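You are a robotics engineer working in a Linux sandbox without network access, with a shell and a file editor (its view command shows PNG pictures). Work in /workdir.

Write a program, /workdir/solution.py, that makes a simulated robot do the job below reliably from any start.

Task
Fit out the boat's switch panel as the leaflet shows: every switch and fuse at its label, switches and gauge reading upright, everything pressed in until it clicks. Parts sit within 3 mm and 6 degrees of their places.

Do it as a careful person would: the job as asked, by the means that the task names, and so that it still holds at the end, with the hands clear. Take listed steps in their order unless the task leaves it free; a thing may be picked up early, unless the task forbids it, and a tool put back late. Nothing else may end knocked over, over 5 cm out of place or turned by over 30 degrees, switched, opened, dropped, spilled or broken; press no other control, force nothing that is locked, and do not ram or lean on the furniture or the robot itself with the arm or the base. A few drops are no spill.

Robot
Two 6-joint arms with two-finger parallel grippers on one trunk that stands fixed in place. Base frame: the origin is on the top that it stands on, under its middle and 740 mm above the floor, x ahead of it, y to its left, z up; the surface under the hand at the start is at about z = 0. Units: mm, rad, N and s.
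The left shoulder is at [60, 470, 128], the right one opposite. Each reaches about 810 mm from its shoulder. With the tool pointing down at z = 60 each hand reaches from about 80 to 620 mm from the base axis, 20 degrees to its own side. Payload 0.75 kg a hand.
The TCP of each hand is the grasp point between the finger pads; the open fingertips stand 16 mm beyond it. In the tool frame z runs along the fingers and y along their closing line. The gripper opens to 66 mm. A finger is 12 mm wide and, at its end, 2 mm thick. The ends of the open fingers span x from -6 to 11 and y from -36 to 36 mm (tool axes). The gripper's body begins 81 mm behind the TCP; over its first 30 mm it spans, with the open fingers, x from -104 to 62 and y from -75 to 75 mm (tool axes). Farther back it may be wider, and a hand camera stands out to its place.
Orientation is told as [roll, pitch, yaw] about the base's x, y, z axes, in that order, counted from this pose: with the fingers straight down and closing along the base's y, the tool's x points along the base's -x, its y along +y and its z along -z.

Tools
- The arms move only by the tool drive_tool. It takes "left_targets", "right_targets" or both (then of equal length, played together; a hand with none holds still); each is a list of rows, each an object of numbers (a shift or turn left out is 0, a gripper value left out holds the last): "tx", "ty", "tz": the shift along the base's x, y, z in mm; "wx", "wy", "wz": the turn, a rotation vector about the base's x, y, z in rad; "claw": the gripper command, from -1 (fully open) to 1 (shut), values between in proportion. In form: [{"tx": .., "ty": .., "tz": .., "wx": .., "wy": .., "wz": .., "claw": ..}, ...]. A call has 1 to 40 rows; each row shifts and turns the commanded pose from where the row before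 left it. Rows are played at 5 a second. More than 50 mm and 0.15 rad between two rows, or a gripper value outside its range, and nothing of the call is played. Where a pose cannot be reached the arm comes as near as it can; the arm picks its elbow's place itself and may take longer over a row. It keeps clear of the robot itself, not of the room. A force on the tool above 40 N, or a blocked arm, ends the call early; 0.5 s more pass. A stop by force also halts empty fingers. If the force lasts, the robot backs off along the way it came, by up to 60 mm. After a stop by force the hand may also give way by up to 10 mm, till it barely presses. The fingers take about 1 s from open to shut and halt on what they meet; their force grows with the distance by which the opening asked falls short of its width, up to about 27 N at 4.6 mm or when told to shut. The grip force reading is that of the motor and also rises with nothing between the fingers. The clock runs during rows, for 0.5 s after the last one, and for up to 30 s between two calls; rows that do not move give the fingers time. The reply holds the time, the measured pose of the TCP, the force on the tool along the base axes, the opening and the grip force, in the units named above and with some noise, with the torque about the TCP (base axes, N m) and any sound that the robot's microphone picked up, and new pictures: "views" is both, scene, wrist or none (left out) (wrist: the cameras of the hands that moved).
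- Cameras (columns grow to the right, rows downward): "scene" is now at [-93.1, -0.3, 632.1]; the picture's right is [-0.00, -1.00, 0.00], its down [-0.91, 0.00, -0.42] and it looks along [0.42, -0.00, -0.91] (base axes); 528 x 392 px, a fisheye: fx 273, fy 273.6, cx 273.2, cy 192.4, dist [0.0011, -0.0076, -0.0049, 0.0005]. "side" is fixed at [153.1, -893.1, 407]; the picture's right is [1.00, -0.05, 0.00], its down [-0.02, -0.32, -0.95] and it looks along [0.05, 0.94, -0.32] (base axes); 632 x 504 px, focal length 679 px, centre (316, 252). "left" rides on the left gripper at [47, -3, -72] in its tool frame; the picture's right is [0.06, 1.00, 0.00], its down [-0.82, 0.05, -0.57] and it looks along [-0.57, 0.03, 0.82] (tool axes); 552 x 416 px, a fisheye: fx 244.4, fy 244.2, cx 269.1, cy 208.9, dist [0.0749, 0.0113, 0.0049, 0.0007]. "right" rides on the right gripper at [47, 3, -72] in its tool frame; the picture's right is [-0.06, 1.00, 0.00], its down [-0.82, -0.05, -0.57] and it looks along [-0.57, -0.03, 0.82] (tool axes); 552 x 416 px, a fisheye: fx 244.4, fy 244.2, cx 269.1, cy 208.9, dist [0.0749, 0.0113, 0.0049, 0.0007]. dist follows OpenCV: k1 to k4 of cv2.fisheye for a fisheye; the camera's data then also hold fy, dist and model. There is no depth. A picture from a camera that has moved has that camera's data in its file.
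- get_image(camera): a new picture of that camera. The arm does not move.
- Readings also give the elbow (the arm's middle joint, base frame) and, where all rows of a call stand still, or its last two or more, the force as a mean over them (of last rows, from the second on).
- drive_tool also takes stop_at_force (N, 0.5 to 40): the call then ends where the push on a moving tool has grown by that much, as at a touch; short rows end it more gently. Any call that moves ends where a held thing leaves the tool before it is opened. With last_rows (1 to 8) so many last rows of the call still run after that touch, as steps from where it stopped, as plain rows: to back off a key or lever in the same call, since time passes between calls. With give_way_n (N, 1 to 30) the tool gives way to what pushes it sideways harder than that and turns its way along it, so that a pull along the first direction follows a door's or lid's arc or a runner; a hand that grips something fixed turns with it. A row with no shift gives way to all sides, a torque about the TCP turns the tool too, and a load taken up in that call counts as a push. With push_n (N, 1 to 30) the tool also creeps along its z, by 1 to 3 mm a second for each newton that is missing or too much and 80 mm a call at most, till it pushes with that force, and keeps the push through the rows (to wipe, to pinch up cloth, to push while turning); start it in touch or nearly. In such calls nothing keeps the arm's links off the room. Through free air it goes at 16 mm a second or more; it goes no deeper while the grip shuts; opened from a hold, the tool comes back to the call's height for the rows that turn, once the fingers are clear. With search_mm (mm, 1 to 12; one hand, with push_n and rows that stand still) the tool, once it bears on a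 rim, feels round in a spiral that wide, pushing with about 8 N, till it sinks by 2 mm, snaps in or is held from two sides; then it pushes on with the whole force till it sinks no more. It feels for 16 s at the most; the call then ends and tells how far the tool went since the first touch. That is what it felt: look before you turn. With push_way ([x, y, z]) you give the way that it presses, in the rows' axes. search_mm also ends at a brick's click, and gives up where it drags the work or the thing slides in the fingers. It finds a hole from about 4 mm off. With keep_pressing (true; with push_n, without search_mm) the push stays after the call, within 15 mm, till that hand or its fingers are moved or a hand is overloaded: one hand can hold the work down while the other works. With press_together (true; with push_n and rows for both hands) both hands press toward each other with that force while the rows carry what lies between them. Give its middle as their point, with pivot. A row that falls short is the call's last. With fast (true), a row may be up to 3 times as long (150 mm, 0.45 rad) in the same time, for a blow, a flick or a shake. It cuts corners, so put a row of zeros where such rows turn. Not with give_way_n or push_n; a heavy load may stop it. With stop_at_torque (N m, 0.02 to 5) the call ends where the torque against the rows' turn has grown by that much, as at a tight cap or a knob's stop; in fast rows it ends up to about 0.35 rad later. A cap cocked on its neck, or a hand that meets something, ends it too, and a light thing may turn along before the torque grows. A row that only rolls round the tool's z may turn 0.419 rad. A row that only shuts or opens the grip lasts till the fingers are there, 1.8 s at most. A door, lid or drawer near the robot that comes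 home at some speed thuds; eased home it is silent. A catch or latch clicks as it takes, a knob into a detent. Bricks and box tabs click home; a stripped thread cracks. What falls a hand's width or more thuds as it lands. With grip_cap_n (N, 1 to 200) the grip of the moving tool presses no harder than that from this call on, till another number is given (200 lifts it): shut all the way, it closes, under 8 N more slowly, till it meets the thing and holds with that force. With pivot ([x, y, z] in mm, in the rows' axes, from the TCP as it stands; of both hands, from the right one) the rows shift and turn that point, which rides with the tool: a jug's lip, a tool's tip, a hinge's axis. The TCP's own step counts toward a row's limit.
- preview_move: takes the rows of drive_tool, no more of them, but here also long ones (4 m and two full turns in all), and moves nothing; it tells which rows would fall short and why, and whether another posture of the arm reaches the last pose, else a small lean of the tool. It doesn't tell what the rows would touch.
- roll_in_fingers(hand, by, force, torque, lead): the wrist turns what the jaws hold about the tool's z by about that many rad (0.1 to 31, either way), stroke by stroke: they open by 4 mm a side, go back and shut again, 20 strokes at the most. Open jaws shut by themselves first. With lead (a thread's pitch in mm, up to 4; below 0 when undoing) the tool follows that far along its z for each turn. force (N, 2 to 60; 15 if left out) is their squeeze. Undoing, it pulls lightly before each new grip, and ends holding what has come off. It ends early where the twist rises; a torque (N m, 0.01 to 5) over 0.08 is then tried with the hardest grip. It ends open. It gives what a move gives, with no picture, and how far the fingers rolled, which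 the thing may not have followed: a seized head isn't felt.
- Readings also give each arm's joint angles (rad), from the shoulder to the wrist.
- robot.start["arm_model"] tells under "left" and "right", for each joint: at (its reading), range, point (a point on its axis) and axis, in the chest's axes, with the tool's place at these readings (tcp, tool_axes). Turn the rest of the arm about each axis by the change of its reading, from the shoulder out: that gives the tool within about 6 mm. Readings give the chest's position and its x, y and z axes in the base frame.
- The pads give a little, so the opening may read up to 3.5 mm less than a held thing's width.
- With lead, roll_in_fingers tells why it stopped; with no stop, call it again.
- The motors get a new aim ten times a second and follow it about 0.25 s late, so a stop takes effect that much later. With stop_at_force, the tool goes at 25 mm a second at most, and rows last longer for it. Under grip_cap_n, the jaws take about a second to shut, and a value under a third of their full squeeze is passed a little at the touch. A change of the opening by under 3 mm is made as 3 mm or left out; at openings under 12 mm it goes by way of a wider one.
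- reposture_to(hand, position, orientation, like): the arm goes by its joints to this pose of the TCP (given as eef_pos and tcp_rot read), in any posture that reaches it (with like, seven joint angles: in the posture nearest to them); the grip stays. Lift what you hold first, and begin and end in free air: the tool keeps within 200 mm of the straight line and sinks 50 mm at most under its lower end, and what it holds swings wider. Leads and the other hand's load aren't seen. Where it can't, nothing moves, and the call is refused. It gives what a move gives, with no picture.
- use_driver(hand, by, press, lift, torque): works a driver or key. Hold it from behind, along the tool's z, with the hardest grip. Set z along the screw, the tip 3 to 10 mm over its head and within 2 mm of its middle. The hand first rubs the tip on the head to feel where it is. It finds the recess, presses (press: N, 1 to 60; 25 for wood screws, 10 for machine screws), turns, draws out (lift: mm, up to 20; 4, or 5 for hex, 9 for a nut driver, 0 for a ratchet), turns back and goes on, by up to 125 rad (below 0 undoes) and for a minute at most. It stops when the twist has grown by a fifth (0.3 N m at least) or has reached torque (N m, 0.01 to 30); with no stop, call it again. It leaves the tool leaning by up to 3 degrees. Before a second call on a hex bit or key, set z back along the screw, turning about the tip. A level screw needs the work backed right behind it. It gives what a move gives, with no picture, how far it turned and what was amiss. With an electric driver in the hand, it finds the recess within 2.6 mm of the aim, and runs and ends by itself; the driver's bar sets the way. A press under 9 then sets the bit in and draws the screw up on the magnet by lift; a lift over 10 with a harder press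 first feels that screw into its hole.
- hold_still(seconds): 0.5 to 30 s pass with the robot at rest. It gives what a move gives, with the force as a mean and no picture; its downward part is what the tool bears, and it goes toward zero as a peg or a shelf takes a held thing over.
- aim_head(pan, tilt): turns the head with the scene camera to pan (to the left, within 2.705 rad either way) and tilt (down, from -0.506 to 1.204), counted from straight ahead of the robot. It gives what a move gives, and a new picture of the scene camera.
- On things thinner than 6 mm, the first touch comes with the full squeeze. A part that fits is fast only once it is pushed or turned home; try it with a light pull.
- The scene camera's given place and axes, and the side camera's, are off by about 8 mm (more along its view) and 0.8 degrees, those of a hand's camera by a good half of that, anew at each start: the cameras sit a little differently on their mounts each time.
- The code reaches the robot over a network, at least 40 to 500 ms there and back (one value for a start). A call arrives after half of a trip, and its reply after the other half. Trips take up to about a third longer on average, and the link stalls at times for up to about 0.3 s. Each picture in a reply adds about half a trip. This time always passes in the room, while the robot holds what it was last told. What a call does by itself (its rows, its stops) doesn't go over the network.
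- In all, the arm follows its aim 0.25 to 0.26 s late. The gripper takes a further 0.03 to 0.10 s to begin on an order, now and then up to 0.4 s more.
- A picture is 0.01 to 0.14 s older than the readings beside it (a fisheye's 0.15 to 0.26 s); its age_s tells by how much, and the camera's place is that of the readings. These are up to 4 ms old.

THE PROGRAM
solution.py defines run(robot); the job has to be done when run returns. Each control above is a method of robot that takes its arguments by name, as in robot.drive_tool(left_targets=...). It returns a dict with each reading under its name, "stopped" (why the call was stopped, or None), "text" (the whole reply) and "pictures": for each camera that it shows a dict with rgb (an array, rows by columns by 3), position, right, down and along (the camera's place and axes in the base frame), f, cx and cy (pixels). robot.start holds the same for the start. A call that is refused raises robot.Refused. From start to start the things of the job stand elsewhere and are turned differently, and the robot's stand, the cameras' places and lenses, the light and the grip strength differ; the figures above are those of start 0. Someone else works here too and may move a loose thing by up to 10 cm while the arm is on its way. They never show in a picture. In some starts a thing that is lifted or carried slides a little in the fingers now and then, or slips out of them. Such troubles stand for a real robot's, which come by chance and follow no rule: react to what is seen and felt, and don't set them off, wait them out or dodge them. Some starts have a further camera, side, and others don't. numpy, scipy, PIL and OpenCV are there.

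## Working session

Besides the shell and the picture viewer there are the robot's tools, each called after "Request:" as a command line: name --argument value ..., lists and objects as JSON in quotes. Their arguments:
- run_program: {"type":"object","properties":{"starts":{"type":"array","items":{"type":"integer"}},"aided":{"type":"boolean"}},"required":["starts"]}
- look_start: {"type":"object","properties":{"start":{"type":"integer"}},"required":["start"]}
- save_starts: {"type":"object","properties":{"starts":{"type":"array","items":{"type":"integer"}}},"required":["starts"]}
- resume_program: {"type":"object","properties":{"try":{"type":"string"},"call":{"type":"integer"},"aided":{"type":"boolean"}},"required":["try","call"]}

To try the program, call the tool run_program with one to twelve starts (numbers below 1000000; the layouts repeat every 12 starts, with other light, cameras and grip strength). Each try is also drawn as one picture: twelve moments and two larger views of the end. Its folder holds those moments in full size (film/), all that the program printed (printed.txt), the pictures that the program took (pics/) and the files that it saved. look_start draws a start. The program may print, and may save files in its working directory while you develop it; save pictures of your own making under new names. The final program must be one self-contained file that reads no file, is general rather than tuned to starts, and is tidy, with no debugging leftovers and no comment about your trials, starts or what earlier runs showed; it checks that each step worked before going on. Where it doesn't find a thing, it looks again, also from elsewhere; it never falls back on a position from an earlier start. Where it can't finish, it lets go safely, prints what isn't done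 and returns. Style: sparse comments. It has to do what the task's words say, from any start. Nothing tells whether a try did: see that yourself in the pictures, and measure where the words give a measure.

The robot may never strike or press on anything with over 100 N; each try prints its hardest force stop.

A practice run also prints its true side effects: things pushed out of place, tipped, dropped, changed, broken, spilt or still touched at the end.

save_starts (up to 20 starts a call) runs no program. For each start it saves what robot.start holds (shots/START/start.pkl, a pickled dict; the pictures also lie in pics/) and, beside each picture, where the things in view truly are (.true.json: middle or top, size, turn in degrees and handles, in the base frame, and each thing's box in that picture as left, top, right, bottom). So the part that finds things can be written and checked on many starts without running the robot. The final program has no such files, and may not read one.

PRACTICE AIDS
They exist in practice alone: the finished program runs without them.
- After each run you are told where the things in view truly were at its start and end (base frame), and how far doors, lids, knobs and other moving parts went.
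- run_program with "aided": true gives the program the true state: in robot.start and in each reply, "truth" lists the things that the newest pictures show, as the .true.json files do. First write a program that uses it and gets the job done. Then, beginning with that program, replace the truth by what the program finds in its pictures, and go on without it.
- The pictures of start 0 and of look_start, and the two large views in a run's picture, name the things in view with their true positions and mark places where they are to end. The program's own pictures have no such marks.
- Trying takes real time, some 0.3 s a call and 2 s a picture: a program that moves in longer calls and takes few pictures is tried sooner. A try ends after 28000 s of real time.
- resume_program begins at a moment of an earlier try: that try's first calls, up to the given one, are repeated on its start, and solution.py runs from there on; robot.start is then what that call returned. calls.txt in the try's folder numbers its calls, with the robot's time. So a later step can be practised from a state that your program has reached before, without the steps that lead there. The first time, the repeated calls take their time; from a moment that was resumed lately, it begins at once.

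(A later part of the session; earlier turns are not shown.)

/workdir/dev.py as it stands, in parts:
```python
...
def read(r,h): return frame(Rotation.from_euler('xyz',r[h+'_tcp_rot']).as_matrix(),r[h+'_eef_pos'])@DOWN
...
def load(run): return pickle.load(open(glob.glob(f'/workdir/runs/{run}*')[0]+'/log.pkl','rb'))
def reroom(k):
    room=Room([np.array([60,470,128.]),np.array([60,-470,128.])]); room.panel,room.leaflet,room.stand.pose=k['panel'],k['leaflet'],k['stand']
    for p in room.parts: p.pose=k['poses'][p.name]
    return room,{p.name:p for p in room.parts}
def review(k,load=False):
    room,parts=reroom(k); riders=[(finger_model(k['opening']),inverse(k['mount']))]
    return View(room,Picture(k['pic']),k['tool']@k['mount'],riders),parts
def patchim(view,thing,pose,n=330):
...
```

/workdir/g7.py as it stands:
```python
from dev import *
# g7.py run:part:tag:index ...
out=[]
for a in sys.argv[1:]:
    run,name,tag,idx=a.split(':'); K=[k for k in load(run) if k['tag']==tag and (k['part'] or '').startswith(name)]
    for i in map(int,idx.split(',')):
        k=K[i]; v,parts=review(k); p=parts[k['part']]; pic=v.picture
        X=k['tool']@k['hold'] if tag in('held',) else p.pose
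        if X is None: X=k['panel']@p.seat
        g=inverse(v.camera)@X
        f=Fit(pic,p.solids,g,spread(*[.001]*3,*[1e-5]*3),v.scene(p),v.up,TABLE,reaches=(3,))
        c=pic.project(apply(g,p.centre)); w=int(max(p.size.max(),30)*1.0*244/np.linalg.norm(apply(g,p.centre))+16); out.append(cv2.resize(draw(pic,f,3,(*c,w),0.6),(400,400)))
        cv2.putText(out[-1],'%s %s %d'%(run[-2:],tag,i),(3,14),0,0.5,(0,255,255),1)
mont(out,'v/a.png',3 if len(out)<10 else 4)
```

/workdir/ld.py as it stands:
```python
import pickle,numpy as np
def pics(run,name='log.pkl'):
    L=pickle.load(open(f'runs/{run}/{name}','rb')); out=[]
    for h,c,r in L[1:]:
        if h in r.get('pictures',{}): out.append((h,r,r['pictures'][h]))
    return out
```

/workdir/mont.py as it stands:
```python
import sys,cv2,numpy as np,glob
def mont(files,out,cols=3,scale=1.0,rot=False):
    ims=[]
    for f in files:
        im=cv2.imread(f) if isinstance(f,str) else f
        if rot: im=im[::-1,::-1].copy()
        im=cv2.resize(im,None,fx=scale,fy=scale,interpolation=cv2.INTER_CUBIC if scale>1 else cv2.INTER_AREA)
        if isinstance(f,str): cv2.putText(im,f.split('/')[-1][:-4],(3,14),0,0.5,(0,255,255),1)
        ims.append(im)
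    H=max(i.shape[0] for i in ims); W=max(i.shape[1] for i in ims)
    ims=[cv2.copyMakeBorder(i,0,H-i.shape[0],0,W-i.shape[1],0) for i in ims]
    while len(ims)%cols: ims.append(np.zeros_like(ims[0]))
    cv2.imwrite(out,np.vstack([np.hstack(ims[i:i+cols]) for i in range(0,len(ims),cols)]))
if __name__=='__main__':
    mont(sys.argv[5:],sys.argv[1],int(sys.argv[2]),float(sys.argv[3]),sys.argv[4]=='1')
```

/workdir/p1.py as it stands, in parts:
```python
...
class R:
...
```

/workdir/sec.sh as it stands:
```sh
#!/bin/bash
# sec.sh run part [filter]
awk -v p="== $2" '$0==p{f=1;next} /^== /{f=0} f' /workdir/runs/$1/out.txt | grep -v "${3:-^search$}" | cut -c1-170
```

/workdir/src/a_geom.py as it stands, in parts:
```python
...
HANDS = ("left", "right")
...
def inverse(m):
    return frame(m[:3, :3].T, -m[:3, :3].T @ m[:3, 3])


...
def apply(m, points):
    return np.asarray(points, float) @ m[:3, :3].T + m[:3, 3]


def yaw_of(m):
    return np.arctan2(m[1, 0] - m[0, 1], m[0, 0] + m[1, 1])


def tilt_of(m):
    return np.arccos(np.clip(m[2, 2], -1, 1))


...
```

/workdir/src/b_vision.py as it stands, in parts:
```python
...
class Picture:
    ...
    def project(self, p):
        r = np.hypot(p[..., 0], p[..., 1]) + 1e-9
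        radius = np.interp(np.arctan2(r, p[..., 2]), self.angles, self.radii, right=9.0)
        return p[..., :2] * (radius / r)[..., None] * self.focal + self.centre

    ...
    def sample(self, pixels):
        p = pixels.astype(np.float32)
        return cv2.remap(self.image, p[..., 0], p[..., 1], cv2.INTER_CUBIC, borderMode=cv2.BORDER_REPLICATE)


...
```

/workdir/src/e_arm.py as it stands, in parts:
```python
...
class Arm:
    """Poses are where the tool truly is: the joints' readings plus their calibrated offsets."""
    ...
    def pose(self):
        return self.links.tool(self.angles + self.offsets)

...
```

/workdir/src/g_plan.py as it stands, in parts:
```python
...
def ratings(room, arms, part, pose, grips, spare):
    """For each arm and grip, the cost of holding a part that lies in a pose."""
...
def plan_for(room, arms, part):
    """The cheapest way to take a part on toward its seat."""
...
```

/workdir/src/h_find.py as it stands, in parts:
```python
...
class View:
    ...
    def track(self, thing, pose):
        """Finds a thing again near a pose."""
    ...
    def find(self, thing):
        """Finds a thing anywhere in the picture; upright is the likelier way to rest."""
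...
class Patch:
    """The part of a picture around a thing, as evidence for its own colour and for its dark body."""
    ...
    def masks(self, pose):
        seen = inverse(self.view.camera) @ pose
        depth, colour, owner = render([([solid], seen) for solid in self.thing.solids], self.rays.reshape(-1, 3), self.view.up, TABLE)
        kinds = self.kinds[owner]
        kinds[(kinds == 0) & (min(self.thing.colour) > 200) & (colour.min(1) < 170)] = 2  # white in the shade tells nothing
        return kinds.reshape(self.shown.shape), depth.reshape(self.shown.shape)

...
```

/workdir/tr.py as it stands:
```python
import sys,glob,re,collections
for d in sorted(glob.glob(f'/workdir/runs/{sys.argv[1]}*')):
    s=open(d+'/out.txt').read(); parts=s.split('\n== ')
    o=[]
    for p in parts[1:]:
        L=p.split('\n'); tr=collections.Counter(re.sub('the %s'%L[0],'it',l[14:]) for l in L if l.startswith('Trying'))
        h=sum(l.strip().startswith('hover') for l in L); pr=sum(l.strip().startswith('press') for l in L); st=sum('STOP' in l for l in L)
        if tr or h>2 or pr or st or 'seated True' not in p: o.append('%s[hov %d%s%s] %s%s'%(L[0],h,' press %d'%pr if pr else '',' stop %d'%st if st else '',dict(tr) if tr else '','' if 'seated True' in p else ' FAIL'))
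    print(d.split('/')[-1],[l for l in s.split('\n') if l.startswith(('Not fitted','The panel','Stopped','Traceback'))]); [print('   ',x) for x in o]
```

Request:
run_program --starts '[15,16,25,26]' --aided true

```text
start 15: the program ran to its end; ended at 981 s after 600 calls; force stops 0; side effects: none; picture: runs/028_start15/film.png
truly, at the start (base frame, mm): red rocker switch middle [35.0, 196.0, 18.0], turned -93.0 degrees; white rocker switch middle [-3.0, 147.0, 18.0], turned -69.0 degrees; blue rocker switch middle [143.0, 278.0, 18.0], turned -93.0 degrees; green rocker switch middle [118.0, 223.0, 18.0], turned -86.0 degrees; yellow rocker switch middle [273.0, 130.0, 18.0], turned -113.0 degrees; orange fuse middle [189.0, -191.0, 17.0], turned -93.0 degrees; purple fuse middle [257.0, -194.0, 17.0], turned -93.0 degrees; red fuse middle [121.0, -188.0, 17.0], turned -93.0 degrees; yellow fuse middle [223.0, -192.0, 17.0], turned -93.0 degrees; blue fuse middle [155.0, -189.0, 17.0], turned -93.0 degrees; volt gauge middle [46.0, -222.0, 17.0], turned -58.0 degrees; power outlet middle [100.0, -312.0, 20.0], turned -78.0 degrees; rubber dust cap middle [260.0, -280.0, 12.0], turned -87.0 degrees; switch panel leaflet middle [467.0, -39.0, 133.0], turned -90.0 degrees; fuse stand middle [189.0, -191.0, 7.0], turned -3.0 degrees
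truly, at the end (base frame, mm): red rocker switch middle [175.0, 122.0, 46.0], turned -90.0 degrees; white rocker switch middle [175.0, 80.0, 46.0], turned -90.0 degrees; blue rocker switch middle [175.0, 38.0, 46.0], turned -90.0 degrees; green rocker switch middle [175.0, -4.0, 46.0], turned -90.0 degrees; yellow rocker switch middle [175.0, -46.0, 46.0], turned -90.0 degrees; orange fuse middle [133.0, 122.0, 59.0], turned -90.0 degrees; purple fuse middle [133.0, 80.0, 59.0], turned -90.0 degrees; red fuse middle [133.0, 38.0, 59.0], turned -90.0 degrees; yellow fuse middle [133.0, -4.0, 59.0], turned -90.0 degrees; blue fuse middle [133.0, -46.0, 60.0], turned -90.0 degrees; volt gauge middle [194.0, -98.0, 41.0], turned -91.0 degrees; power outlet middle [136.0, -98.0, 38.0], turned 40.0 degrees; rubber dust cap middle [136.0, -98.0, 61.0], turned -12.0 degrees; fuse stand middle [187.0, -192.0, 7.0], turned -2.0 degrees; motor rotor middle [185.0, -790.0, 50.0], turned -80.0 degrees; rotor holder middle [185.0, -820.0, 10.0], turned -90.0 degrees

start 16: the program ran to its end; ended at 1472 s after 878 calls; force stops 5, the hardest at 44 N; side effects: none; picture: runs/028_start16/film.png
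truly, at the start (base frame, mm): red rocker switch middle [62.0, 230.0, 18.0], turned -123.0 degrees; white rocker switch middle [73.0, 99.0, 18.0], turned -129.0 degrees; blue rocker switch middle [301.0, 117.0, 18.0], turned -80.0 degrees; green rocker switch middle [204.0, 139.0, 18.0], turned -85.0 degrees; yellow rocker switch middle [384.0, 163.0, 18.0], turned -98.0 degrees; orange fuse middle [275.0, -236.0, 17.0], turned -93.0 degrees; purple fuse middle [343.0, -239.0, 17.0], turned -93.0 degrees; red fuse middle [207.0, -232.0, 17.0], turned -93.0 degrees; yellow fuse middle [309.0, -237.0, 17.0], turned -93.0 degrees; blue fuse middle [241.0, -234.0, 17.0], turned -93.0 degrees; volt gauge middle [42.0, -247.0, 17.0], turned -49.0 degrees; power outlet middle [156.0, -345.0, 17.0], turned -51.0 degrees; rubber dust cap middle [415.0, -318.0, 12.0], turned -99.0 degrees; switch panel leaflet middle [545.0, 28.0, 133.0], turned -96.0 degrees; fuse stand middle [275.0, -236.0, 7.0], turned -3.0 degrees
truly, at the end (base frame, mm): red rocker switch middle [225.0, 72.0, 46.0], turned -90.0 degrees; white rocker switch middle [225.0, 30.0, 46.0], turned -90.0 degrees; blue rocker switch middle [225.0, -12.0, 46.0], turned -90.0 degrees; green rocker switch middle [225.0, -54.0, 46.0], turned -90.0 degrees; yellow rocker switch middle [225.0, -96.0, 46.0], turned -90.0 degrees; orange fuse middle [183.0, 72.0, 59.0], turned -90.0 degrees; purple fuse middle [183.0, 30.0, 59.0], turned -90.0 degrees; red fuse middle [204.0, -233.0, 17.0], turned -93.0 degrees; yellow fuse middle [183.0, -54.0, 59.0], turned -90.0 degrees; blue fuse middle [183.0, -96.0, 59.0], turned -90.0 degrees; volt gauge middle [244.0, -148.0, 41.0], turned -90.0 degrees; power outlet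 middle [156.0, -345.0, 17.0], turned -51.0 degrees; rubber dust cap middle [185.0, -150.0, 51.0], turned 153.0 degrees; fuse stand middle [272.0, -236.0, 7.0], turned -3.0 degrees; motor rotor middle [235.0, -840.0, 50.0], turned -80.0 degrees

start 25: the program ran to its end; ended at 1063 s after 691 calls; force stops 0; side effects: none; picture: runs/028_start25/film.png
truly, at the start (base frame, mm): red rocker switch middle [134.0, 267.0, 18.0], turned -124.0 degrees; white rocker switch middle [40.0, 123.0, 18.0], turned -74.0 degrees; blue rocker switch middle [241.0, 224.0, 18.0], turned -105.0 degrees; green rocker switch middle [215.0, 166.0, 18.0], turned -108.0 degrees; yellow rocker switch middle [316.0, 211.0, 18.0], turned -112.0 degrees; orange fuse middle [197.0, -246.0, 17.0], turned -96.0 degrees; purple fuse middle [265.0, -253.0, 17.0], turned -96.0 degrees; red fuse middle [129.0, -240.0, 17.0], turned -96.0 degrees; yellow fuse middle [231.0, -250.0, 17.0], turned -96.0 degrees; blue fuse middle [163.0, -243.0, 17.0], turned -96.0 degrees; volt gauge middle [46.0, -306.0, 17.0], turned -98.0 degrees; power outlet middle [162.0, -354.0, 20.0], turned -84.0 degrees; rubber dust cap middle [246.0, -346.0, 12.0], turned -97.0 degrees; switch panel leaflet middle [486.0, -137.0, 133.0], turned -74.0 degrees; fuse stand middle [197.0, -246.0, 7.0], turned -6.0 degrees
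truly, at the end (base frame, mm): red rocker switch middle [225.0, 72.0, 46.0], turned -91.0 degrees; white rocker switch middle [225.0, 30.0, 46.0], turned -90.0 degrees; blue rocker switch middle [225.0, -12.0, 46.0], turned -90.0 degrees; green rocker switch middle [225.0, -54.0, 46.0], turned -91.0 degrees; yellow rocker switch middle [225.0, -96.0, 46.0], turned -89.0 degrees; orange fuse middle [183.0, 72.0, 59.0], turned -90.0 degrees; purple fuse middle [183.0, 30.0, 59.0], turned -90.0 degrees; red fuse middle [183.0, -12.0, 59.0], turned -90.0 degrees; yellow fuse middle [183.0, -54.0, 59.0], turned -90.0 degrees; blue fuse middle [183.0, -96.0, 59.0], turned -90.0 degrees; volt gauge middle [244.0, -148.0, 41.0], turned -90.0 degrees; power outlet middle [186.0, -148.0, 38.0], turned 66.0 degrees; rubber dust cap middle [186.0, -148.0, 61.0], turned -7.0 degrees; fuse stand middle [202.0, -245.0, 7.0], turned -6.0 degrees; switch panel leaflet middle [486.0, -137.0, 133.0], turned -74.0 degrees; motor rotor middle [235.0, -840.0, 50.0], turned -80.0 degrees

start 26: the program ran to its end; ended at 1323 s after 816 calls; force stops 0; side effects: none; picture: runs/028_start26/film.png
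truly, at the start (base frame, mm): red rocker switch middle [162.0, 300.0, 18.0], turned -124.0 degrees; white rocker switch middle [90.0, 181.0, 18.0], turned -69.0 degrees; blue rocker switch middle [169.0, 203.0, 18.0], turned -62.0 degrees; green rocker switch middle [357.0, 109.0, 18.0], turned -88.0 degrees; yellow rocker switch middle [300.0, 186.0, 18.0], turned -94.0 degrees; orange fuse middle [347.0, -171.0, 17.0], turned -76.0 degrees; purple fuse middle [413.0, -155.0, 17.0], turned -76.0 degrees; red fuse middle [281.0, -188.0, 17.0], turned -76.0 degrees; yellow fuse middle [380.0, -163.0, 17.0], turned -76.0 degrees; blue fuse middle [314.0, -180.0, 17.0], turned -76.0 degrees; volt gauge middle [195.0, -316.0, 17.0], turned -107.0 degrees; power outlet middle [174.0, -234.0, 20.0], turned -122.0 degrees; rubber dust cap middle [437.0, -301.0, 12.0], turned -60.0 degrees; fuse stand middle [347.0, -172.0, 7.0], turned 14.0 degrees; switch panel leaflet middle [601.0, 56.0, 133.0], turned -93.0 degrees
truly, at the end (base frame, mm): red rocker switch middle [275.0, 122.0, 46.0], turned -90.0 degrees; white rocker switch middle [275.0, 80.0, 46.0], turned -90.0 degrees; blue rocker switch middle [275.0, 38.0, 46.0], turned -90.0 degrees; green rocker switch middle [275.0, -4.0, 46.0], turned -90.0 degrees; yellow rocker switch middle [275.0, -46.0, 46.0], turned -90.0 degrees; orange fuse middle [347.0, -171.0, 17.0], turned -76.0 degrees; purple fuse middle [233.0, 80.0, 59.0], turned -90.0 degrees; red fuse middle [233.0, 38.0, 59.0], turned -91.0 degrees; yellow fuse middle [84.0, -121.0, 3.0], turned -93.0 degrees; blue fuse middle [233.0, -46.0, 59.0], turned -90.0 degrees; volt gauge middle [294.0, -98.0, 41.0], turned -90.0 degrees; power outlet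 middle [236.0, -98.0, 38.0], turned 104.0 degrees; rubber dust cap middle [236.0, -98.0, 61.0], turned 106.0 degrees; fuse stand middle [347.0, -172.0, 7.0], turned 14.0 degrees; motor rotor middle [285.0, -790.0, 50.0], turned -80.0 degrees; rotor holder middle [285.0, -820.0, 10.0], turned -90.0 degrees
```

```bash
cd /workdir && python3 tr.py 028; python3 - <<'EOF'
import glob,re,numpy as np
for d in sorted(glob.glob('runs/028*')):
    name=None; L=open(d+'/out.txt').read().split('\n'); n=0
    for i,l in enumerate(L):
        if l.startswith('== '): name=l[3:]
        if l.startswith('grip'): n=0
        if 'TRUE held' in l:
            n+=1
            v=[float(x) for x in re.findall(r'-?\d+\.?\d*',l)]
            if abs(v[3]-v[4])>2.5 or abs(v[2])>2.2: print(d[-2:],name,n,l.strip(),'|',L[i-1].strip()[5:])
EOF
```

```text
028_start15 ['The panel is fitted out.']
028_start16 ['Not fitted: red fuse, outlet, dust cap.']
    red fuse[hov 0] {'there is no grip for it.': 10} FAIL
    yellow fuse[hov 3] 
    outlet[hov 0] {'there is no grip for it.': 10} FAIL
    dust cap[hov 5 press 24 stop 5] {'it is not in its seat.': 1} FAIL
028_start25 ['The panel is fitted out.']
    yellow switch[hov 2] {'it cannot be pressed.': 1}
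028_start26 ['Not fitted: orange fuse, yellow fuse.']
    orange fuse[hov 0] {'it is not where it was.': 10} FAIL
    yellow fuse[hov 9] {'it does not enter.': 1, 'there is no grip for it.': 9} FAIL
16 dust cap 1 TRUE held [-0.2 -0.4 1.2] tilt 15 6 yaw 76 | q 0.50 [ 0.8 0.3 -0.1 0. -0.2 -0. ] slid 1.48 [ 1.2 0.5 -3.3 -0.9 1.5 0.1]
16 dust cap 2 TRUE held [-0.1 -1.1 0.7] tilt 11 6 yaw 75 | q 0.57 [ 0. 0. -0.1 0. -0.1 -0. ] slid 1.30 [ 0.3 0.2 -3.2 -1. 1.8 0.1]
```

```bash
cd /workdir && export OMP_NUM_THREADS=1; ./sec.sh 028_start26 "yellow fuse" "^search$\|apart\|overview\|stand\|push . 0 0 -6\|push . 0. 0. -4" | head -64; python3 g7.py 028_start26:yellow\ f:held:0,1,2,3,5,8
```

```text
plan right 0 0.00 19.20 True
pre 0.82 [ 1. -2. 0. 0. -0. 3.9]
TRUE pre [-5.1 -4.5 0.4] tilt 0 0 yaw -1
neighbour orange fuse 0.49
plan right 0 0.00 19.20 True
pre 0.89 [-0.8 1.2 -0. -0. -0. -4.7]
TRUE pre [-6.7 -5.4 0.4] tilt 0 0 yaw -5
neighbour orange fuse 0.44
grip 4.00 1.95 [-1.3 -0.2 -0.4 0.3 0.1 -0.5]
hold q 0.58 [ 0.2 0.4 -0.1 -0. -0. -0.2] slid 1.09 [ 2.4 0.2 -2.5 -0. -3.3 -0.1]
TRUE held [-5.8 -3.4 0.5] tilt 0 1 yaw -1
panel q 0.83 sup 402 [ 0. -0.6 -0.2 -0.3 0. -0. ]
hold q 0.70 [-0.2 -0.3 0.1 -0. 0.1 0.6] slid 1.11 [-0.2 -0.1 2.9 0.1 -5.7 0.5]
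TRUE held [-3.2 -2.1 -1.3] tilt 1 1 yaw -1
 hover [ 0.9 0.3 12.2 -3.9 1.3 1.2] -2
 dip [ 0.2 0.1 6.1 -3.8 1.9 1.2] 4
 push [ 0 0 -8] [ 0.1 -0. 5.7 -0.4 0.1 -0.2] 19
panel q 0.86 sup 412 [-0.1 -0. -0.1 -0.2 0.1 -0. ]
hold q 0.67 [ 0.1 -0.2 0.1 -0.1 0.1 0.4] slid 0.97 [ 0. -0.1 1.2 -0.1 -2. 0.3]
TRUE held [-3.6 -2.1 -1.3] tilt 0 0 yaw -2
 hover [ 0.9 -0.6 12.4 -0.6 0.1 -0.3] -2
 dip [ 0.2 -0.1 6.7 -0.4 0.7 -0.3] 7
 push [ 0 0 -8] [ 0.2 -0.2 6.3 -0.1 0.3 0.1] 14
panel q 0.85 sup 404 [-0. -0.3 -0.1 -0.2 -0. -0. ]
hold q 0.64 [-0.1 -0. 0.1 -0.1 0. 0.2] slid 1.13 [-0.5 0.1 1.5 -0.1 -0.9 0.2]
TRUE held [-3.6 -2.7 -1.3] tilt 1 0 yaw -2
 hover [ 1.4 -0.4 11.1 -0.5 0. 0.2] -1
 dip [ 1.5 -0.3 7.7 -0.4 0.3 0.2] 6
 push [ 0 0 -8] [ 1.4 -0.4 7.6 -0.2 -0.2 0.3] 17
panel q 0.85 sup 406 [ 0.1 -0.2 -0.1 -0.2 -0. -0.1]
hold q 0.64 [ 0.1 0. 0.1 -0. 0.1 0.1] slid 1.07 [-0.1 0.1 0.8 -0.1 -0.7 0.1]
TRUE held [-3.3 -2.3 -1. ] tilt 0 0 yaw -2
 hover [-0.1 -0.4 11.6 -0.3 -0.1 0.3] 4
 dip [-0.2 -0.2 6.6 -0.1 0.3 0.3] 8
 push [ 0 0 -8] [ 0. -0.4 5. -0.2 0.2 0.3] 15
panel q 0.85 sup 407 [ 0. 0. 0. -0.1 -0. -0. ]
hold q 0.68 [-0.1 0. 0.1 -0. 0.1 0.3] slid 1.07 [-0.6 0.1 1.4 -0.1 -0.7 0.2]
TRUE held [-3.6 -2. -1.7] tilt 1 0 yaw -2
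 hover [ 0.9 0.3 12.5 0.1 -0.3 0.1] -4
 dip [0. 0.3 6.5 0.4 0.4 0. ] 4
 push [ 0 0 -8] [ 0.3 0.1 6.1 0.1 -0.1 0. ] 17
panel q 0.85 sup 412 [-0.1 -0.1 -0.1 -0.1 0. -0. ]
hold q 0.66 [-0. 0.1 0.1 0. 0. 0.2] slid 0.94 [-0.3 0.1 0.6 0. -0.1 0.1]
TRUE held [-3.6 -2.8 -0.9] tilt 1 0 yaw -3
 hover [ 0.9 -0.8 11.6 0.1 -0.3 0.2] -3
 dip [ 0.7 -0.3 7.1 0.3 0.2 0.2] 8
 push [ 0 0 -8] [ 0.1 -0.2 6.4 -0.1 -0.1 -0. ] 18
panel q 0.84 sup 399 [-0.1 0. -0.1 -0.1 -0. -0. ]
hold q 0.71 [-0. 0.1 0.1 -0. 0.1 0.3] slid 0.91 [-0.5 0.1 0.8 0. 0.7 0.2]
TRUE held [-3.4 -2.3 -1.3] tilt 1 0 yaw -3
 hover [ 0.9 -0.6 11.7 -0.1 -0.4 0.1] -4
 dip [0.1 0. 7.3 0.1 0.3 0.1] 6
 push [ 0 0 -8] [-0.2 -0. 6.3 0.1 0.2 0.1] 18
panel q 0.84 sup 392 [ 0.1 -0.3 -0.2 -0.1 -0.1 -0. ]
hold q 0.71 [-0.1 0. 0.1 -0.1 0.1 0.4] slid 0.98 [-0.7 0.1 1. -0.1 0.8 0.3]
TRUE held [-3.3 -2.1 -1.5] tilt 1 0 yaw -3
 hover [ 2.4 -0.7 12. 0.3 -0.5 0.4] -3
 dip [ 1.7 -1.1 7.8 0.4 0. 0.4] 13
 push [ 0 0 -8] [ 1.7 -1.1 7.9 -0.2 -0.5 0.3] 14
panel q 0.86 sup 406 [ 0.1 -0.2 -0.2 -0.2 -0. -0. ]
hold q 0.75 [-0.1 0.1 -0. -0. -0. 0.5] slid 0.95 [-0.1 0. -0.1 0. 0.3 0.5]
TRUE held [-3.1 -2.3 -1.3] tilt 2 1 yaw -4
 hover [-0.2 -1.4 15.5 -0.7 -0. 0.1] -4
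 dip [-0.5 -0.2 6.9 -0.2 0.8 0.1] 3
```

View /workdir/v/a.png

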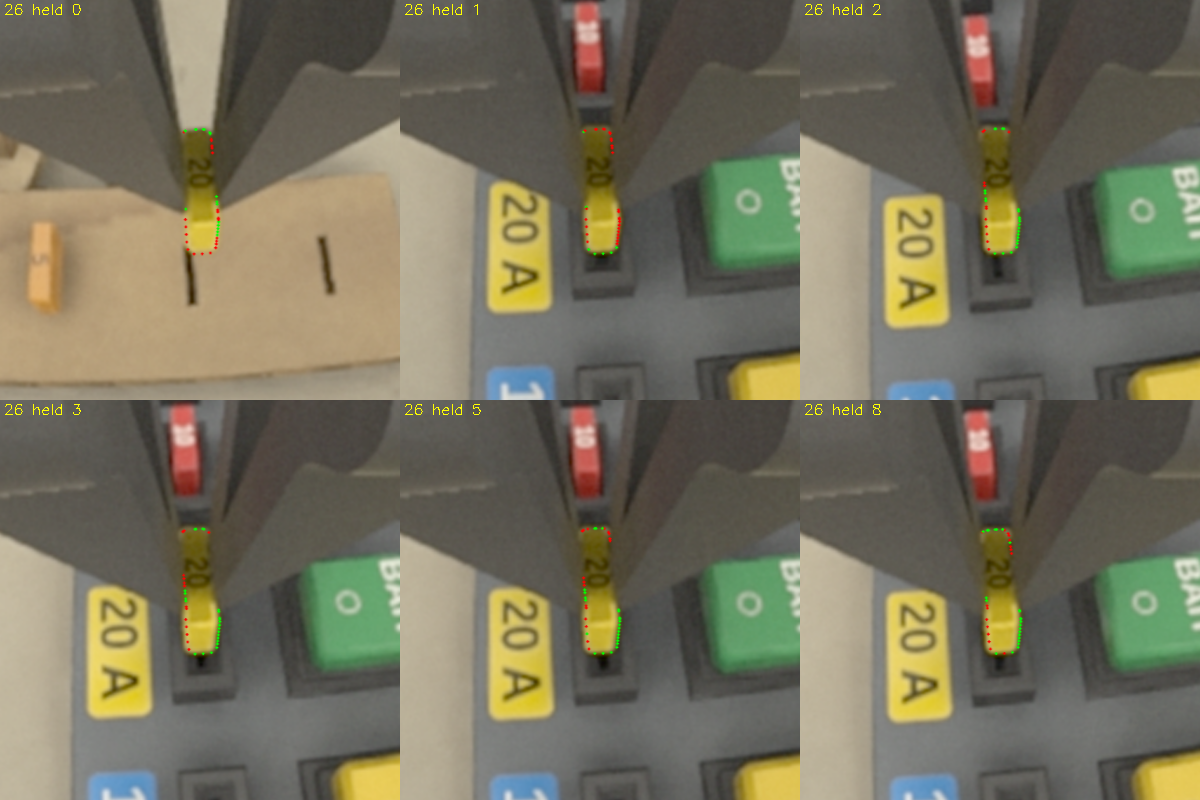

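```bash
cd /workdir && cat > fs.py <<'EOF'
import glob,re,sys,numpy as np
for d in sorted(sum([glob.glob(f'runs/{a}*') for a in sys.argv[2:]],[])):
    for p in open(d+'/out.txt').read().split('\n== ')[1:]:
        L=p.split('\n')
        if sys.argv[1] not in L[0]: continue
        o=[]
        for l in L:
            l=l.strip(); v=[float(x) for x in re.findall(r'-?\d+\.?\d*',l)]
            if l.startswith('plan'): pl=l.split()[1][0]+l.split()[3][:4]
            if l.startswith('dip'): o.append('| %.1f,%.1f,%.1f'%tuple(v[:3]))
            if l.startswith('push'):
                s='%.1f,%.1f,%.1f'%tuple(v[3:6]); f='%s%d:'%('+' if v[0]>0 else '-' if v[0]<0 else 'y' if v[1] else '',-v[2])
                o.append(f+(s if v[0] or v[1] or abs(v[5]-z)>.6 else '%.1f'%v[5]))
            if l.startswith(('dip','push')): z=v[2] if l.startswith('dip') else v[5]
            if 'snap' in l and '***' in l: o.append('*')
        if o: print(d[-2:],L[0][:3],pl,' '.join(o)[:190])
EOF
python3 fs.py fuse 026 027_start1[4789] 027_start2[0-3]
```

```text
t0 ora r0.20 | 0.5,0.5,8.8 4:-1.4,-0.1,4.8 6:4.9 8:4.5 6:4.5 10:4.5 14:-1.1,-0.0,2.9 * +14:0.2,0.3,-0.2
t0 pur r0.00 | 0.6,-0.2,7.0 4:-0.6,-0.0,4.5 6:-0.6,-0.1,2.0 * 10:-0.7,-0.1,0.5
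t0 red r0.00 | 0.1,-0.3,5.9 4:0.0,-0.1,3.8 6:3.6 10:-0.1,-0.2,2.2 * 14:-0.2,-0.1,-0.3
t0 yel r0.00 | 0.7,-0.0,5.5 4:0.9,-0.2,4.4 6:4.3 10:0.3,0.1,3.3 14:0.4,0.1,2.1 +14:1.2,0.2,0.9 * -14:-0.2,-0.4,-1.7
t0 blu r0.00 | 1.3,-1.7,5.9 4:5.9 6:5.8 8:5.8 | 1.1,-0.2,5.4 4:0.5,0.0,4.3 6:4.1 10:3.5 14:0.3,0.0,2.5 +14:0.6,0.2,2.0 * -14:-0.5,-0.2,-0.3
13 ora r0.20 | 0.9,-0.1,6.5 4:0.8,-0.1,3.3 6:3.0 10:2.9 * 14:-0.4,-0.2,0.0
13 pur r0.00 | -1.7,-0.1,5.3 4:-1.0,-0.0,2.9 6:2.9 10:2.8 14:2.6 * +14:0.1,0.3,-0.7
13 red r0.00 | 0.5,-0.2,8.4 4:-1.1,0.1,6.8 6:-2.1,0.4,5.4 8:5.4 | -0.2,0.0,6.3 4:-0.8,0.1,4.9 6:-0.7,-0.0,3.2 6:-0.8,0.1,2.5 10:2.3 14:1.8 * +14:0.7,0.2,-1.2
13 yel r0.00 | 0.4,-0.1,7.2 4:-0.4,0.2,3.7 6:-0.3,0.0,3.0 10:2.6 14:2.4 +14:-0.2,0.5,2.1 * -14:-1.9,-0.1,-0.8
13 blu r0.00 | 0.6,-0.2,5.9 4:0.4,-0.0,5.3 6:0.3,-0.1,4.2 6:4.1 10:0.2,-0.2,3.2 14:0.1,-0.1,0.6 * +14:0.2,-0.0,-0.8
14 pur r-0.3 | -0.7,0.2,6.2 4:-0.4,0.2,4.0 6:3.6 * 10:0.3,0.3,1.4
14 red r-0.2 | -0.4,-0.2,6.0 4:0.4,-0.3,4.5 6:0.5,-0.2,2.9 10:2.9 14:2.9 +14:2.8,0.4,1.3 * -14:1.8,-0.5,-2.3
14 yel r0.00 | 0.0,0.3,6.0 4:5.4 6:5.3 8:5.3 | 0.4,0.4,6.9 4:0.7,0.3,5.7 6:5.4 8:5.4 | 1.4,0.3,7.2 4:0.3,0.4,6.0 6:5.9 8:5.8 | -0.4,0.4,6.7 4:-0.0,0.5,4.4 6:4.0 10:3.5 14:3.5 +14:1.3,0.8,2.1 * -14:-0.1,0
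14 blu r0.00 | -0.8,-0.5,5.1 4:-0.9,-0.4,3.5 6:3.4 10:3.4 * 14:-0.3,-0.4,0.5
17 ora r0.40 | 0.4,-0.4,6.2 4:-0.2,-0.3,4.2 6:-0.6,-0.3,2.9 10:2.8 14:2.5 * +14:-0.2,-0.4,-0.3
17 pur r0.20 | 0.0,-0.1,5.4 4:-0.3,0.1,3.2 6:3.2 10:-0.3,-0.1,2.6 14:2.5 * +14:-0.2,-0.0,0.0
17 red r0.00 | 0.4,0.8,5.8 4:0.0,0.9,4.1 6:0.0,1.0,3.2 10:3.1 * 14:-0.3,0.9,-0.1
17 yel r0.00 | -0.0,-0.5,5.0 4:-0.1,-0.5,3.1 6:-0.1,-0.7,0.6 * 10:-0.1,-0.6,-0.9
17 blu r0.00 | 0.3,-0.3,4.9 4:0.5,-0.3,2.8 6:2.8 10:2.8 14:2.7 +14:1.1,-0.2,1.8 * -14:-0.5,-0.4,-1.4
18 ora l0.40 | 1.7,0.1,5.1 4:1.1,0.1,2.3 6:2.4 * 10:0.4,-0.1,0.5
18 pur l0.30 | 0.4,0.2,5.0 4:0.1,-0.0,3.5 6:0.1,0.1,2.1 10:2.1 14:2.1 * +14:0.7,0.0,-0.8
18 red l0.10 | 0.5,0.3,5.4 4:-0.1,0.2,3.0 6:3.0 10:-0.4,0.0,1.9 14:1.9 * +14:1.0,-0.0,-1.5
18 yel l0.00 | -0.4,0.2,3.9 6:-0.5,-0.1,1.5 10:1.4 * 14:-0.2,0.3,-0.8
18 blu l0.00 | -0.1,-0.1,5.0 4:-0.5,-0.0,2.3 6:2.2 10:2.2 14:2.2 * +14:0.8,-0.1,-0.9
19 ora r0.20 | 1.2,-0.1,6.0 4:0.6,-0.2,4.9 6:0.1,0.2,4.2 6:4.1 10:3.6 * 14:-0.8,0.3,0.1
19 pur r0.00 | 0.4,0.2,7.1 4:0.7,0.1,4.5 6:0.4,0.2,3.3 10:0.4,0.3,2.0 * 14:-0.1,0.8,0.1
19 yel r0.00 | 0.8,-0.2,6.9 4:6.8 6:6.8 8:6.8 | 0.3,0.1,5.6 4:0.2,0.5,4.3 6:0.3,0.5,3.0 10:2.9 14:2.8 +14:1.2,0.3,2.2 * -14:-0.5,1.0,-0.9
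19 blu r0.00 | 0.3,-0.3,6.5 4:6.1 6:-0.9,0.1,4.0 6:-1.0,0.1,2.9 10:2.5 14:2.4 * +14:0.7,0.1,-0.4
20 ora r0.40 | 0.7,-0.1,6.2 4:-0.1,0.0,4.8 6:-0.6,0.2,3.6 6:3.6 10:3.5 * 14:-1.8,0.1,0.8
20 pur r0.20 | 1.4,-0.3,5.4 4:1.0,0.2,4.0 6:3.7 10:-0.4,0.3,2.1 14:2.1 * +14:1.4,0.2,-1.0
20 red r0.00 | 0.7,-0.1,5.8 4:0.3,0.0,3.7 6:0.2,-0.1,2.9 10:2.8 * 14:0.0,0.1,-0.2
20 yel r0.00 | -0.2,1.2,6.2 4:5.8 6:5.7 8:5.7 | 0.3,-0.5,5.1 4:0.2,-0.4,4.1 6:-0.1,-0.4,2.9 10:-0.1,-0.1,1.9 14:1.9 * +14:0.9,-0.3,-1.2
20 blu r0.00 | -0.1,0.1,5.7 4:0.4,0.1,3.8 6:3.3 10:3.3 * 14:-0.2,0.3,-0.0
21 ora l0.40 | 1.4,-0.1,5.4 4:5.0 6:4.7 6:4.7 10:4.7 14:4.7 +14:0.1,-0.0,2.3 -14:-2.6,0.2,1.5 18:1.5 y18:-2.8,0.5,1.4 y18:-3.0,-0.3,1.5 * +18:-1.9,-0.2,-1.5
21 pur l0.30 | -1.0,2.1,6.4 4:6.3 6:6.2 8:6.2 | 0.4,0.0,7.1 4:-0.5,0.0,5.1 6:-0.6,-0.2,4.4 6:4.4 10:-1.0,-0.1,3.6 14:3.6 * +14:0.2,-0.2,-0.2
21 red l0.10 | -0.1,-0.1,5.6 4:-0.5,0.1,3.9 6:-0.6,0.0,2.7 * 10:-0.8,0.2,0.2
21 yel l0.00 | 1.1,0.0,5.4 4:0.7,0.0,4.7 6:4.4 10:0.3,-0.0,2.8 14:2.4 +14:0.4,-0.3,2.3 * -14:-0.8,-0.1,-0.9
21 blu l0.00 | -0.3,-0.1,5.3 4:-0.0,0.2,3.0 6:2.9 * 10:-0.8,-0.0,0.2
22 ora r0.20 | 1.1,0.2,3.8 6:0.9,0.2,2.3 10:2.2 14:2.0 * +14:0.6,0.4,-1.3
22 pur r0.00 | 1.0,0.2,5.2 4:1.1,0.4,4.3 6:4.3 10:4.1 14:0.7,0.3,2.5 +14:0.8,0.6,2.5 * -14:-0.7,0.3,-0.8
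22 red r0.00 | 0.4,0.0,5.7 4:0.2,0.1,4.0 6:0.3,0.2,2.9 10:2.7 * 14:-0.3,0.2,-0.3
22 yel r0.00 | 0.5,-0.0,4.8 4:0.3,-0.0,2.8 * 6:0.2,-0.1,-0.7
22 blu r0.00 | -0.3,0.0,6.0 4:-0.3,0.1,4.0 6:0.1,0.1,2.7 10:2.6 14:0.0,-0.0,1.9 * +14:1.0,0.3,-0.4
23 ora r0.20 | -0.3,-0.3,7.0 4:0.3,-0.2,6.0 6:5.9 8:-0.5,-0.0,5.3 | 0.0,0.2,7.7 4:-1.4,0.2,5.4 6:5.4 8:5.1 | 1.6,-0.3,6.3 4:0.5,-0.4,3.7 6:0.3,-0.3,2.6 10:2.5 * 14:-0.3,-0.0,-0.2
23 pur r0.00 | 0.1,-0.3,5.1 4:-0.1,0.2,3.7 6:-0.7,0.1,2.1 10:2.1 14:2.0 * +14:1.0,0.3,-1.1
23 red r0.00 | -0.9,-0.1,5.4 4:-0.6,-0.0,3.9 6:3.5 10:-0.6,0.1,2.5 14:2.2 * +14:1.2,0.1,-0.8
23 yel r0.00 | 0.1,-0.0,4.7 6:0.3,0.0,2.4 * 10:-0.4,0.0,-0.0
23 blu r0.00 | 0.5,-0.2,4.8 4:0.5,0.2,2.9 6:0.5,0.3,2.3 * 10:-0.1,0.1,-0.4
```

```bash
cd /workdir && export OMP_NUM_THREADS=1; cat > e4.py <<'EOF'
from dev import *
for run in ('028_start16','027_start19','027_start22','028_start26','027_start15'):
    K=load(run); k=K[-1]; print(run)
    for n,X in k['poses'].items():
        if X is not None and abs(apply(inverse(k['panel']),X[:3,3])[2]+48)<30 or n=='red fuse' and X is not None: print('  ',n,X[:3,3],round(np.degrees(tilt_of(X))),round(np.degrees(yaw_of(X))))
    print('   stand',k['stand'][:3,3])
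K=load('028_start16'); k=[k for k in K if k['tag']=='look'][0]; v,parts=review(k); p=parts['red fuse']; s,pose=v.find(p); print(s,pose[:3,3],np.degrees(tilt_of(pose))); out=patchim(v,p,pose)
K=load('027_start19'); k=[k for k in K if k['tag']=='look'][0]; v,parts=review(k); p=parts['red fuse']; s,pose=v.find(p); print(s,pose[:3,3],np.degrees(tilt_of(pose))); out+=patchim(v,p,pose)
K=load('027_start14'); k=[k for k in K if k['tag']=='pre' and k['part']=='orange fuse'][0]; v,parts=review(k); p=parts['orange fuse']; s,pose=v.track(p,p.pose); out+=patchim(v,p,pose)
P=Patch(v,p,apply(pose,p.centre)); real=v.picture.sample(v.picture.project(P.rays)); kinds=P.masks(pose)[0]; print(np.median(real[kinds==0],0),np.median(real[kinds==3],0),v.gain)
mont(out,'v/a.png',3)
EOF
python3 e4.py
```

```text
028_start16
   red switch [221.38  74.11  28.83] 0 -89
   white switch [221.96  31.95  28.28] 0 -89
   blue switch [222.61 -10.    28.21] 1 -89
   green switch [223.37 -51.79  29.15] 0 -89
   yellow switch [224.16 -93.78  29.1 ] 0 -90
   red fuse [ 424.29 -321.24    2.61] 90 125
   gauge [ 243.82 -145.5    24.31] 0 -89
   outlet [ 170.98 -328.77   14.43] 84 -132
   stand [ 271.92 -231.82   -0.02]
027_start19
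   red switch [227.21  72.45  29.1 ] 0 -91
   white switch [226.38  30.42  28.65] 0 -91
   blue switch [225.33 -11.86  29.3 ] 0 -92
   green switch [224.5  -53.72  29.41] 0 -91
   yellow switch [223.48 -95.67  29.21] 0 -91
   red fuse [ 262.61 -416.25    2.6 ] 90 143
   gauge [ 241.3  -147.87   23.39] 0 -92
   stand [ 212.29 -253.76   -0.05]
027_start22
   red switch [227.24  71.22  28.93] 0 -90
   white switch [ 53.64 145.81  12.71] 92 -44
   blue switch [227.22 -12.78  29.02] 0 -90
   green switch [227.24 -54.73  28.86] 0 -90
   yellow switch [227.19 -97.24  27.83] 1 -90
   red fuse [185.02 -12.91  48.99] 2 -88
   gauge [ 246.31 -148.67   23.85] 0 -89
   outlet [ 188.38 -148.71   19.04] 0 -45
   stand [ 145.27 -232.82    0.  ]
028_start26
   red switch [276.16 125.85  28.82] 0 -90
   white switch [276.83  83.77  28.35] 0 -89
   blue switch [277.5   41.76  28.72] 0 -89
   green switch [278.2   -0.21  29.22] 0 -89
   orange fuse [ 353.14 -165.94    6.93] 0 104
   red fuse [235.76  41.18  49.84] 1 92
   yellow fuse [  71.85 -116.74    2.54] 89 88
   gauge [298.65 -93.73  23.97] 0 -89
   outlet [240.69 -94.81  17.98] 0 -134
   stand [ 351.71 -167.91    0.02]
027_start15
   red switch [181.07 122.39  28.44] 0 -91
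   white switch [180.8   80.37  28.4 ] 0 -91
   blue switch [180.42  38.36  28.51] 0 -91
   green switch [180.12  -3.65  28.64] 0 -91
   yellow switch [179.81 -45.34  29.32] 0 -91
   red fuse [139.09  77.42  50.8 ] 90 72
   gauge [198.22 -97.56  23.71] 0 -91
   outlet [140.54 -97.11  19.18] 0 135
   stand [ 199.23 -189.69   -0.02]
0.3525895305063533 [ 207.9  -230.09    7.01] 0.008611698384020693
0.5088789506392046 [ 262.61 -416.25    2.6 ] 89.95717530414376
[190.66 131.69  73.18] [127.47 102.72  72.85] [1.09 1.11 1.12]
```

View /workdir/v/a.png

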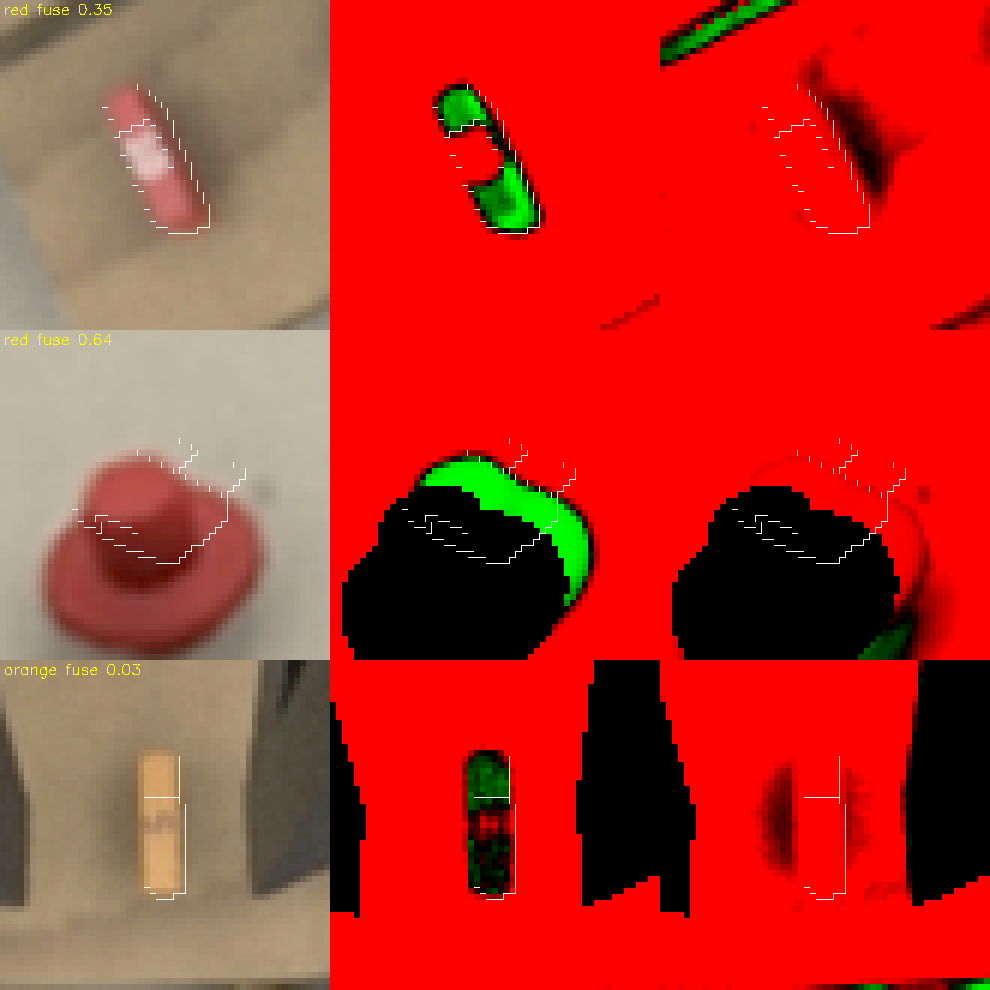

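```bash
cd /workdir && export OMP_NUM_THREADS=1; ./sec.sh 027_start19 "outlet" "^search$\|^panel\|overview\|stand" | head -8;  ./sec.sh 027_start19 "gauge" "^search$\|^panel\|push\|apart" | head -8; cat > e5.py <<'EOF'
from dev import *
from p1 import R
def case(run,name,pose=None,idx=None):
    K=load(run); k=[k for k in K if k['poses'][name] is not None and k['tag']=='scene'][-1]; room,parts=reroom(k); p=parts[name]
    for o in ('dust cap','red fuse'):
        if o!=name and parts[o].pose is not None and np.linalg.norm(parts[o].pose[:3,3]-p.pose[:3,3])<30: parts[o].pose=None
    if pose is not None: p.pose=pose(p)
    r=R(); r.start=pickle.load(open('shots/0/start.pkl','rb')); arms=[Arm(r,h) for h in HANDS]
    print(run,name,apply(p.pose,p.centre),np.degrees(tilt_of(p.pose)),np.degrees(yaw_of(p.pose)))
    tk=ratings(room,arms,p,p.pose,p.grips,8); ok=np.argwhere(np.isfinite(tk))
    print('  usable',len(ok),[(HANDS[a][0],round(np.degrees(p.grips[k].angle)),round(p.grips[k].slant,1),p.grips[k].by_head) for a,k in ok[np.argsort(tk[np.isfinite(tk)])[:8]]])
    pl=plan_for(room,arms,p); print('  plan',pl and (pl.arm.hand,np.degrees(pl.grip.angle),pl.grip.slant,pl.to_seat))
    return room,arms,p
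if __name__=='__main__':
    Arm.reaches=lambda s,p,a=0:True
    case('027_start19','outlet'); case('028_start16','outlet'); case('027_start22','white switch'); case('028_start26','yellow fuse')
EOF
python3 e5.py
```

```text
plan right 345 0.00 49.90 True
pre 0.77 [-4.6 -2.9 -0.1 -0. -0.1 0. ]
plan right 150 0.00 49.90 True
pre 0.63 [ -58.2 -152.8 38.8 -0. -179.9 -0.1]
Trying again: there is no grip for the outlet.
Trying again: there is no grip for the outlet.
Trying again: there is no grip for the outlet.
Trying again: there is no grip for the outlet.
plan right 45 0.00 49.50 True
pre 0.77 [-3.8 0.8 -0.1 0. 0. 0. ]
marks 0.84 -113.00
plan right 210 0.00 49.50 True
pre 0.71 [-0.3 -0.3 -0. 0.1 -0.1 -0. ]
marks 0.86 0.50
grip 34.40 1.50 [ 0.5 0.2 -1.7 0.2 0. -0.2]
hold q 0.98 [ 0.4 0. 0.1 0. -0. -0. ] slid 1.00 [ 0.4 0. 0.2 0. -0.1 -0. ]
027_start19 outlet [ 143.8  -479.71   19.36] 179.993429692333 -90.91459349226405
  usable 0 []
  plan None
028_start16 outlet [ 158.14 -343.09   16.55] 83.70750926639752 -131.76766097200883
  usable 16 [('r', 180, np.float64(1.2), False), ('r', 180, np.float64(1.1), False), ('r', 180, np.float64(1.0), False), ('r', 165, np.float64(1.2), False), ('r', 195, np.float64(1.2), False), ('r', 165, np.float64(1.1), False), ('r', 195, np.float64(1.1), False), ('r', 15, np.float64(-1.2), False)]
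  plan None
027_start22 white switch [ 66.07 133.21  12.02] 92.2427097413891 -44.3521822604752
  usable 20 [('l', 180, np.float64(1.2), False), ('l', 0, np.float64(-1.2), False), ('l', 180, np.float64(1.1), False), ('l', 0, np.float64(-1.1), False), ('l', 180, np.float64(1.0), False), ('l', 0, np.float64(-1.0), False), ('l', 180, np.float64(0.9), False), ('l', 180, np.float64(0.8), False)]
  plan None
028_start26 yellow fuse [  81.35 -117.14    2.7 ] 89.06991944118923 88.39935785252648
  usable 0 []
  plan None
```

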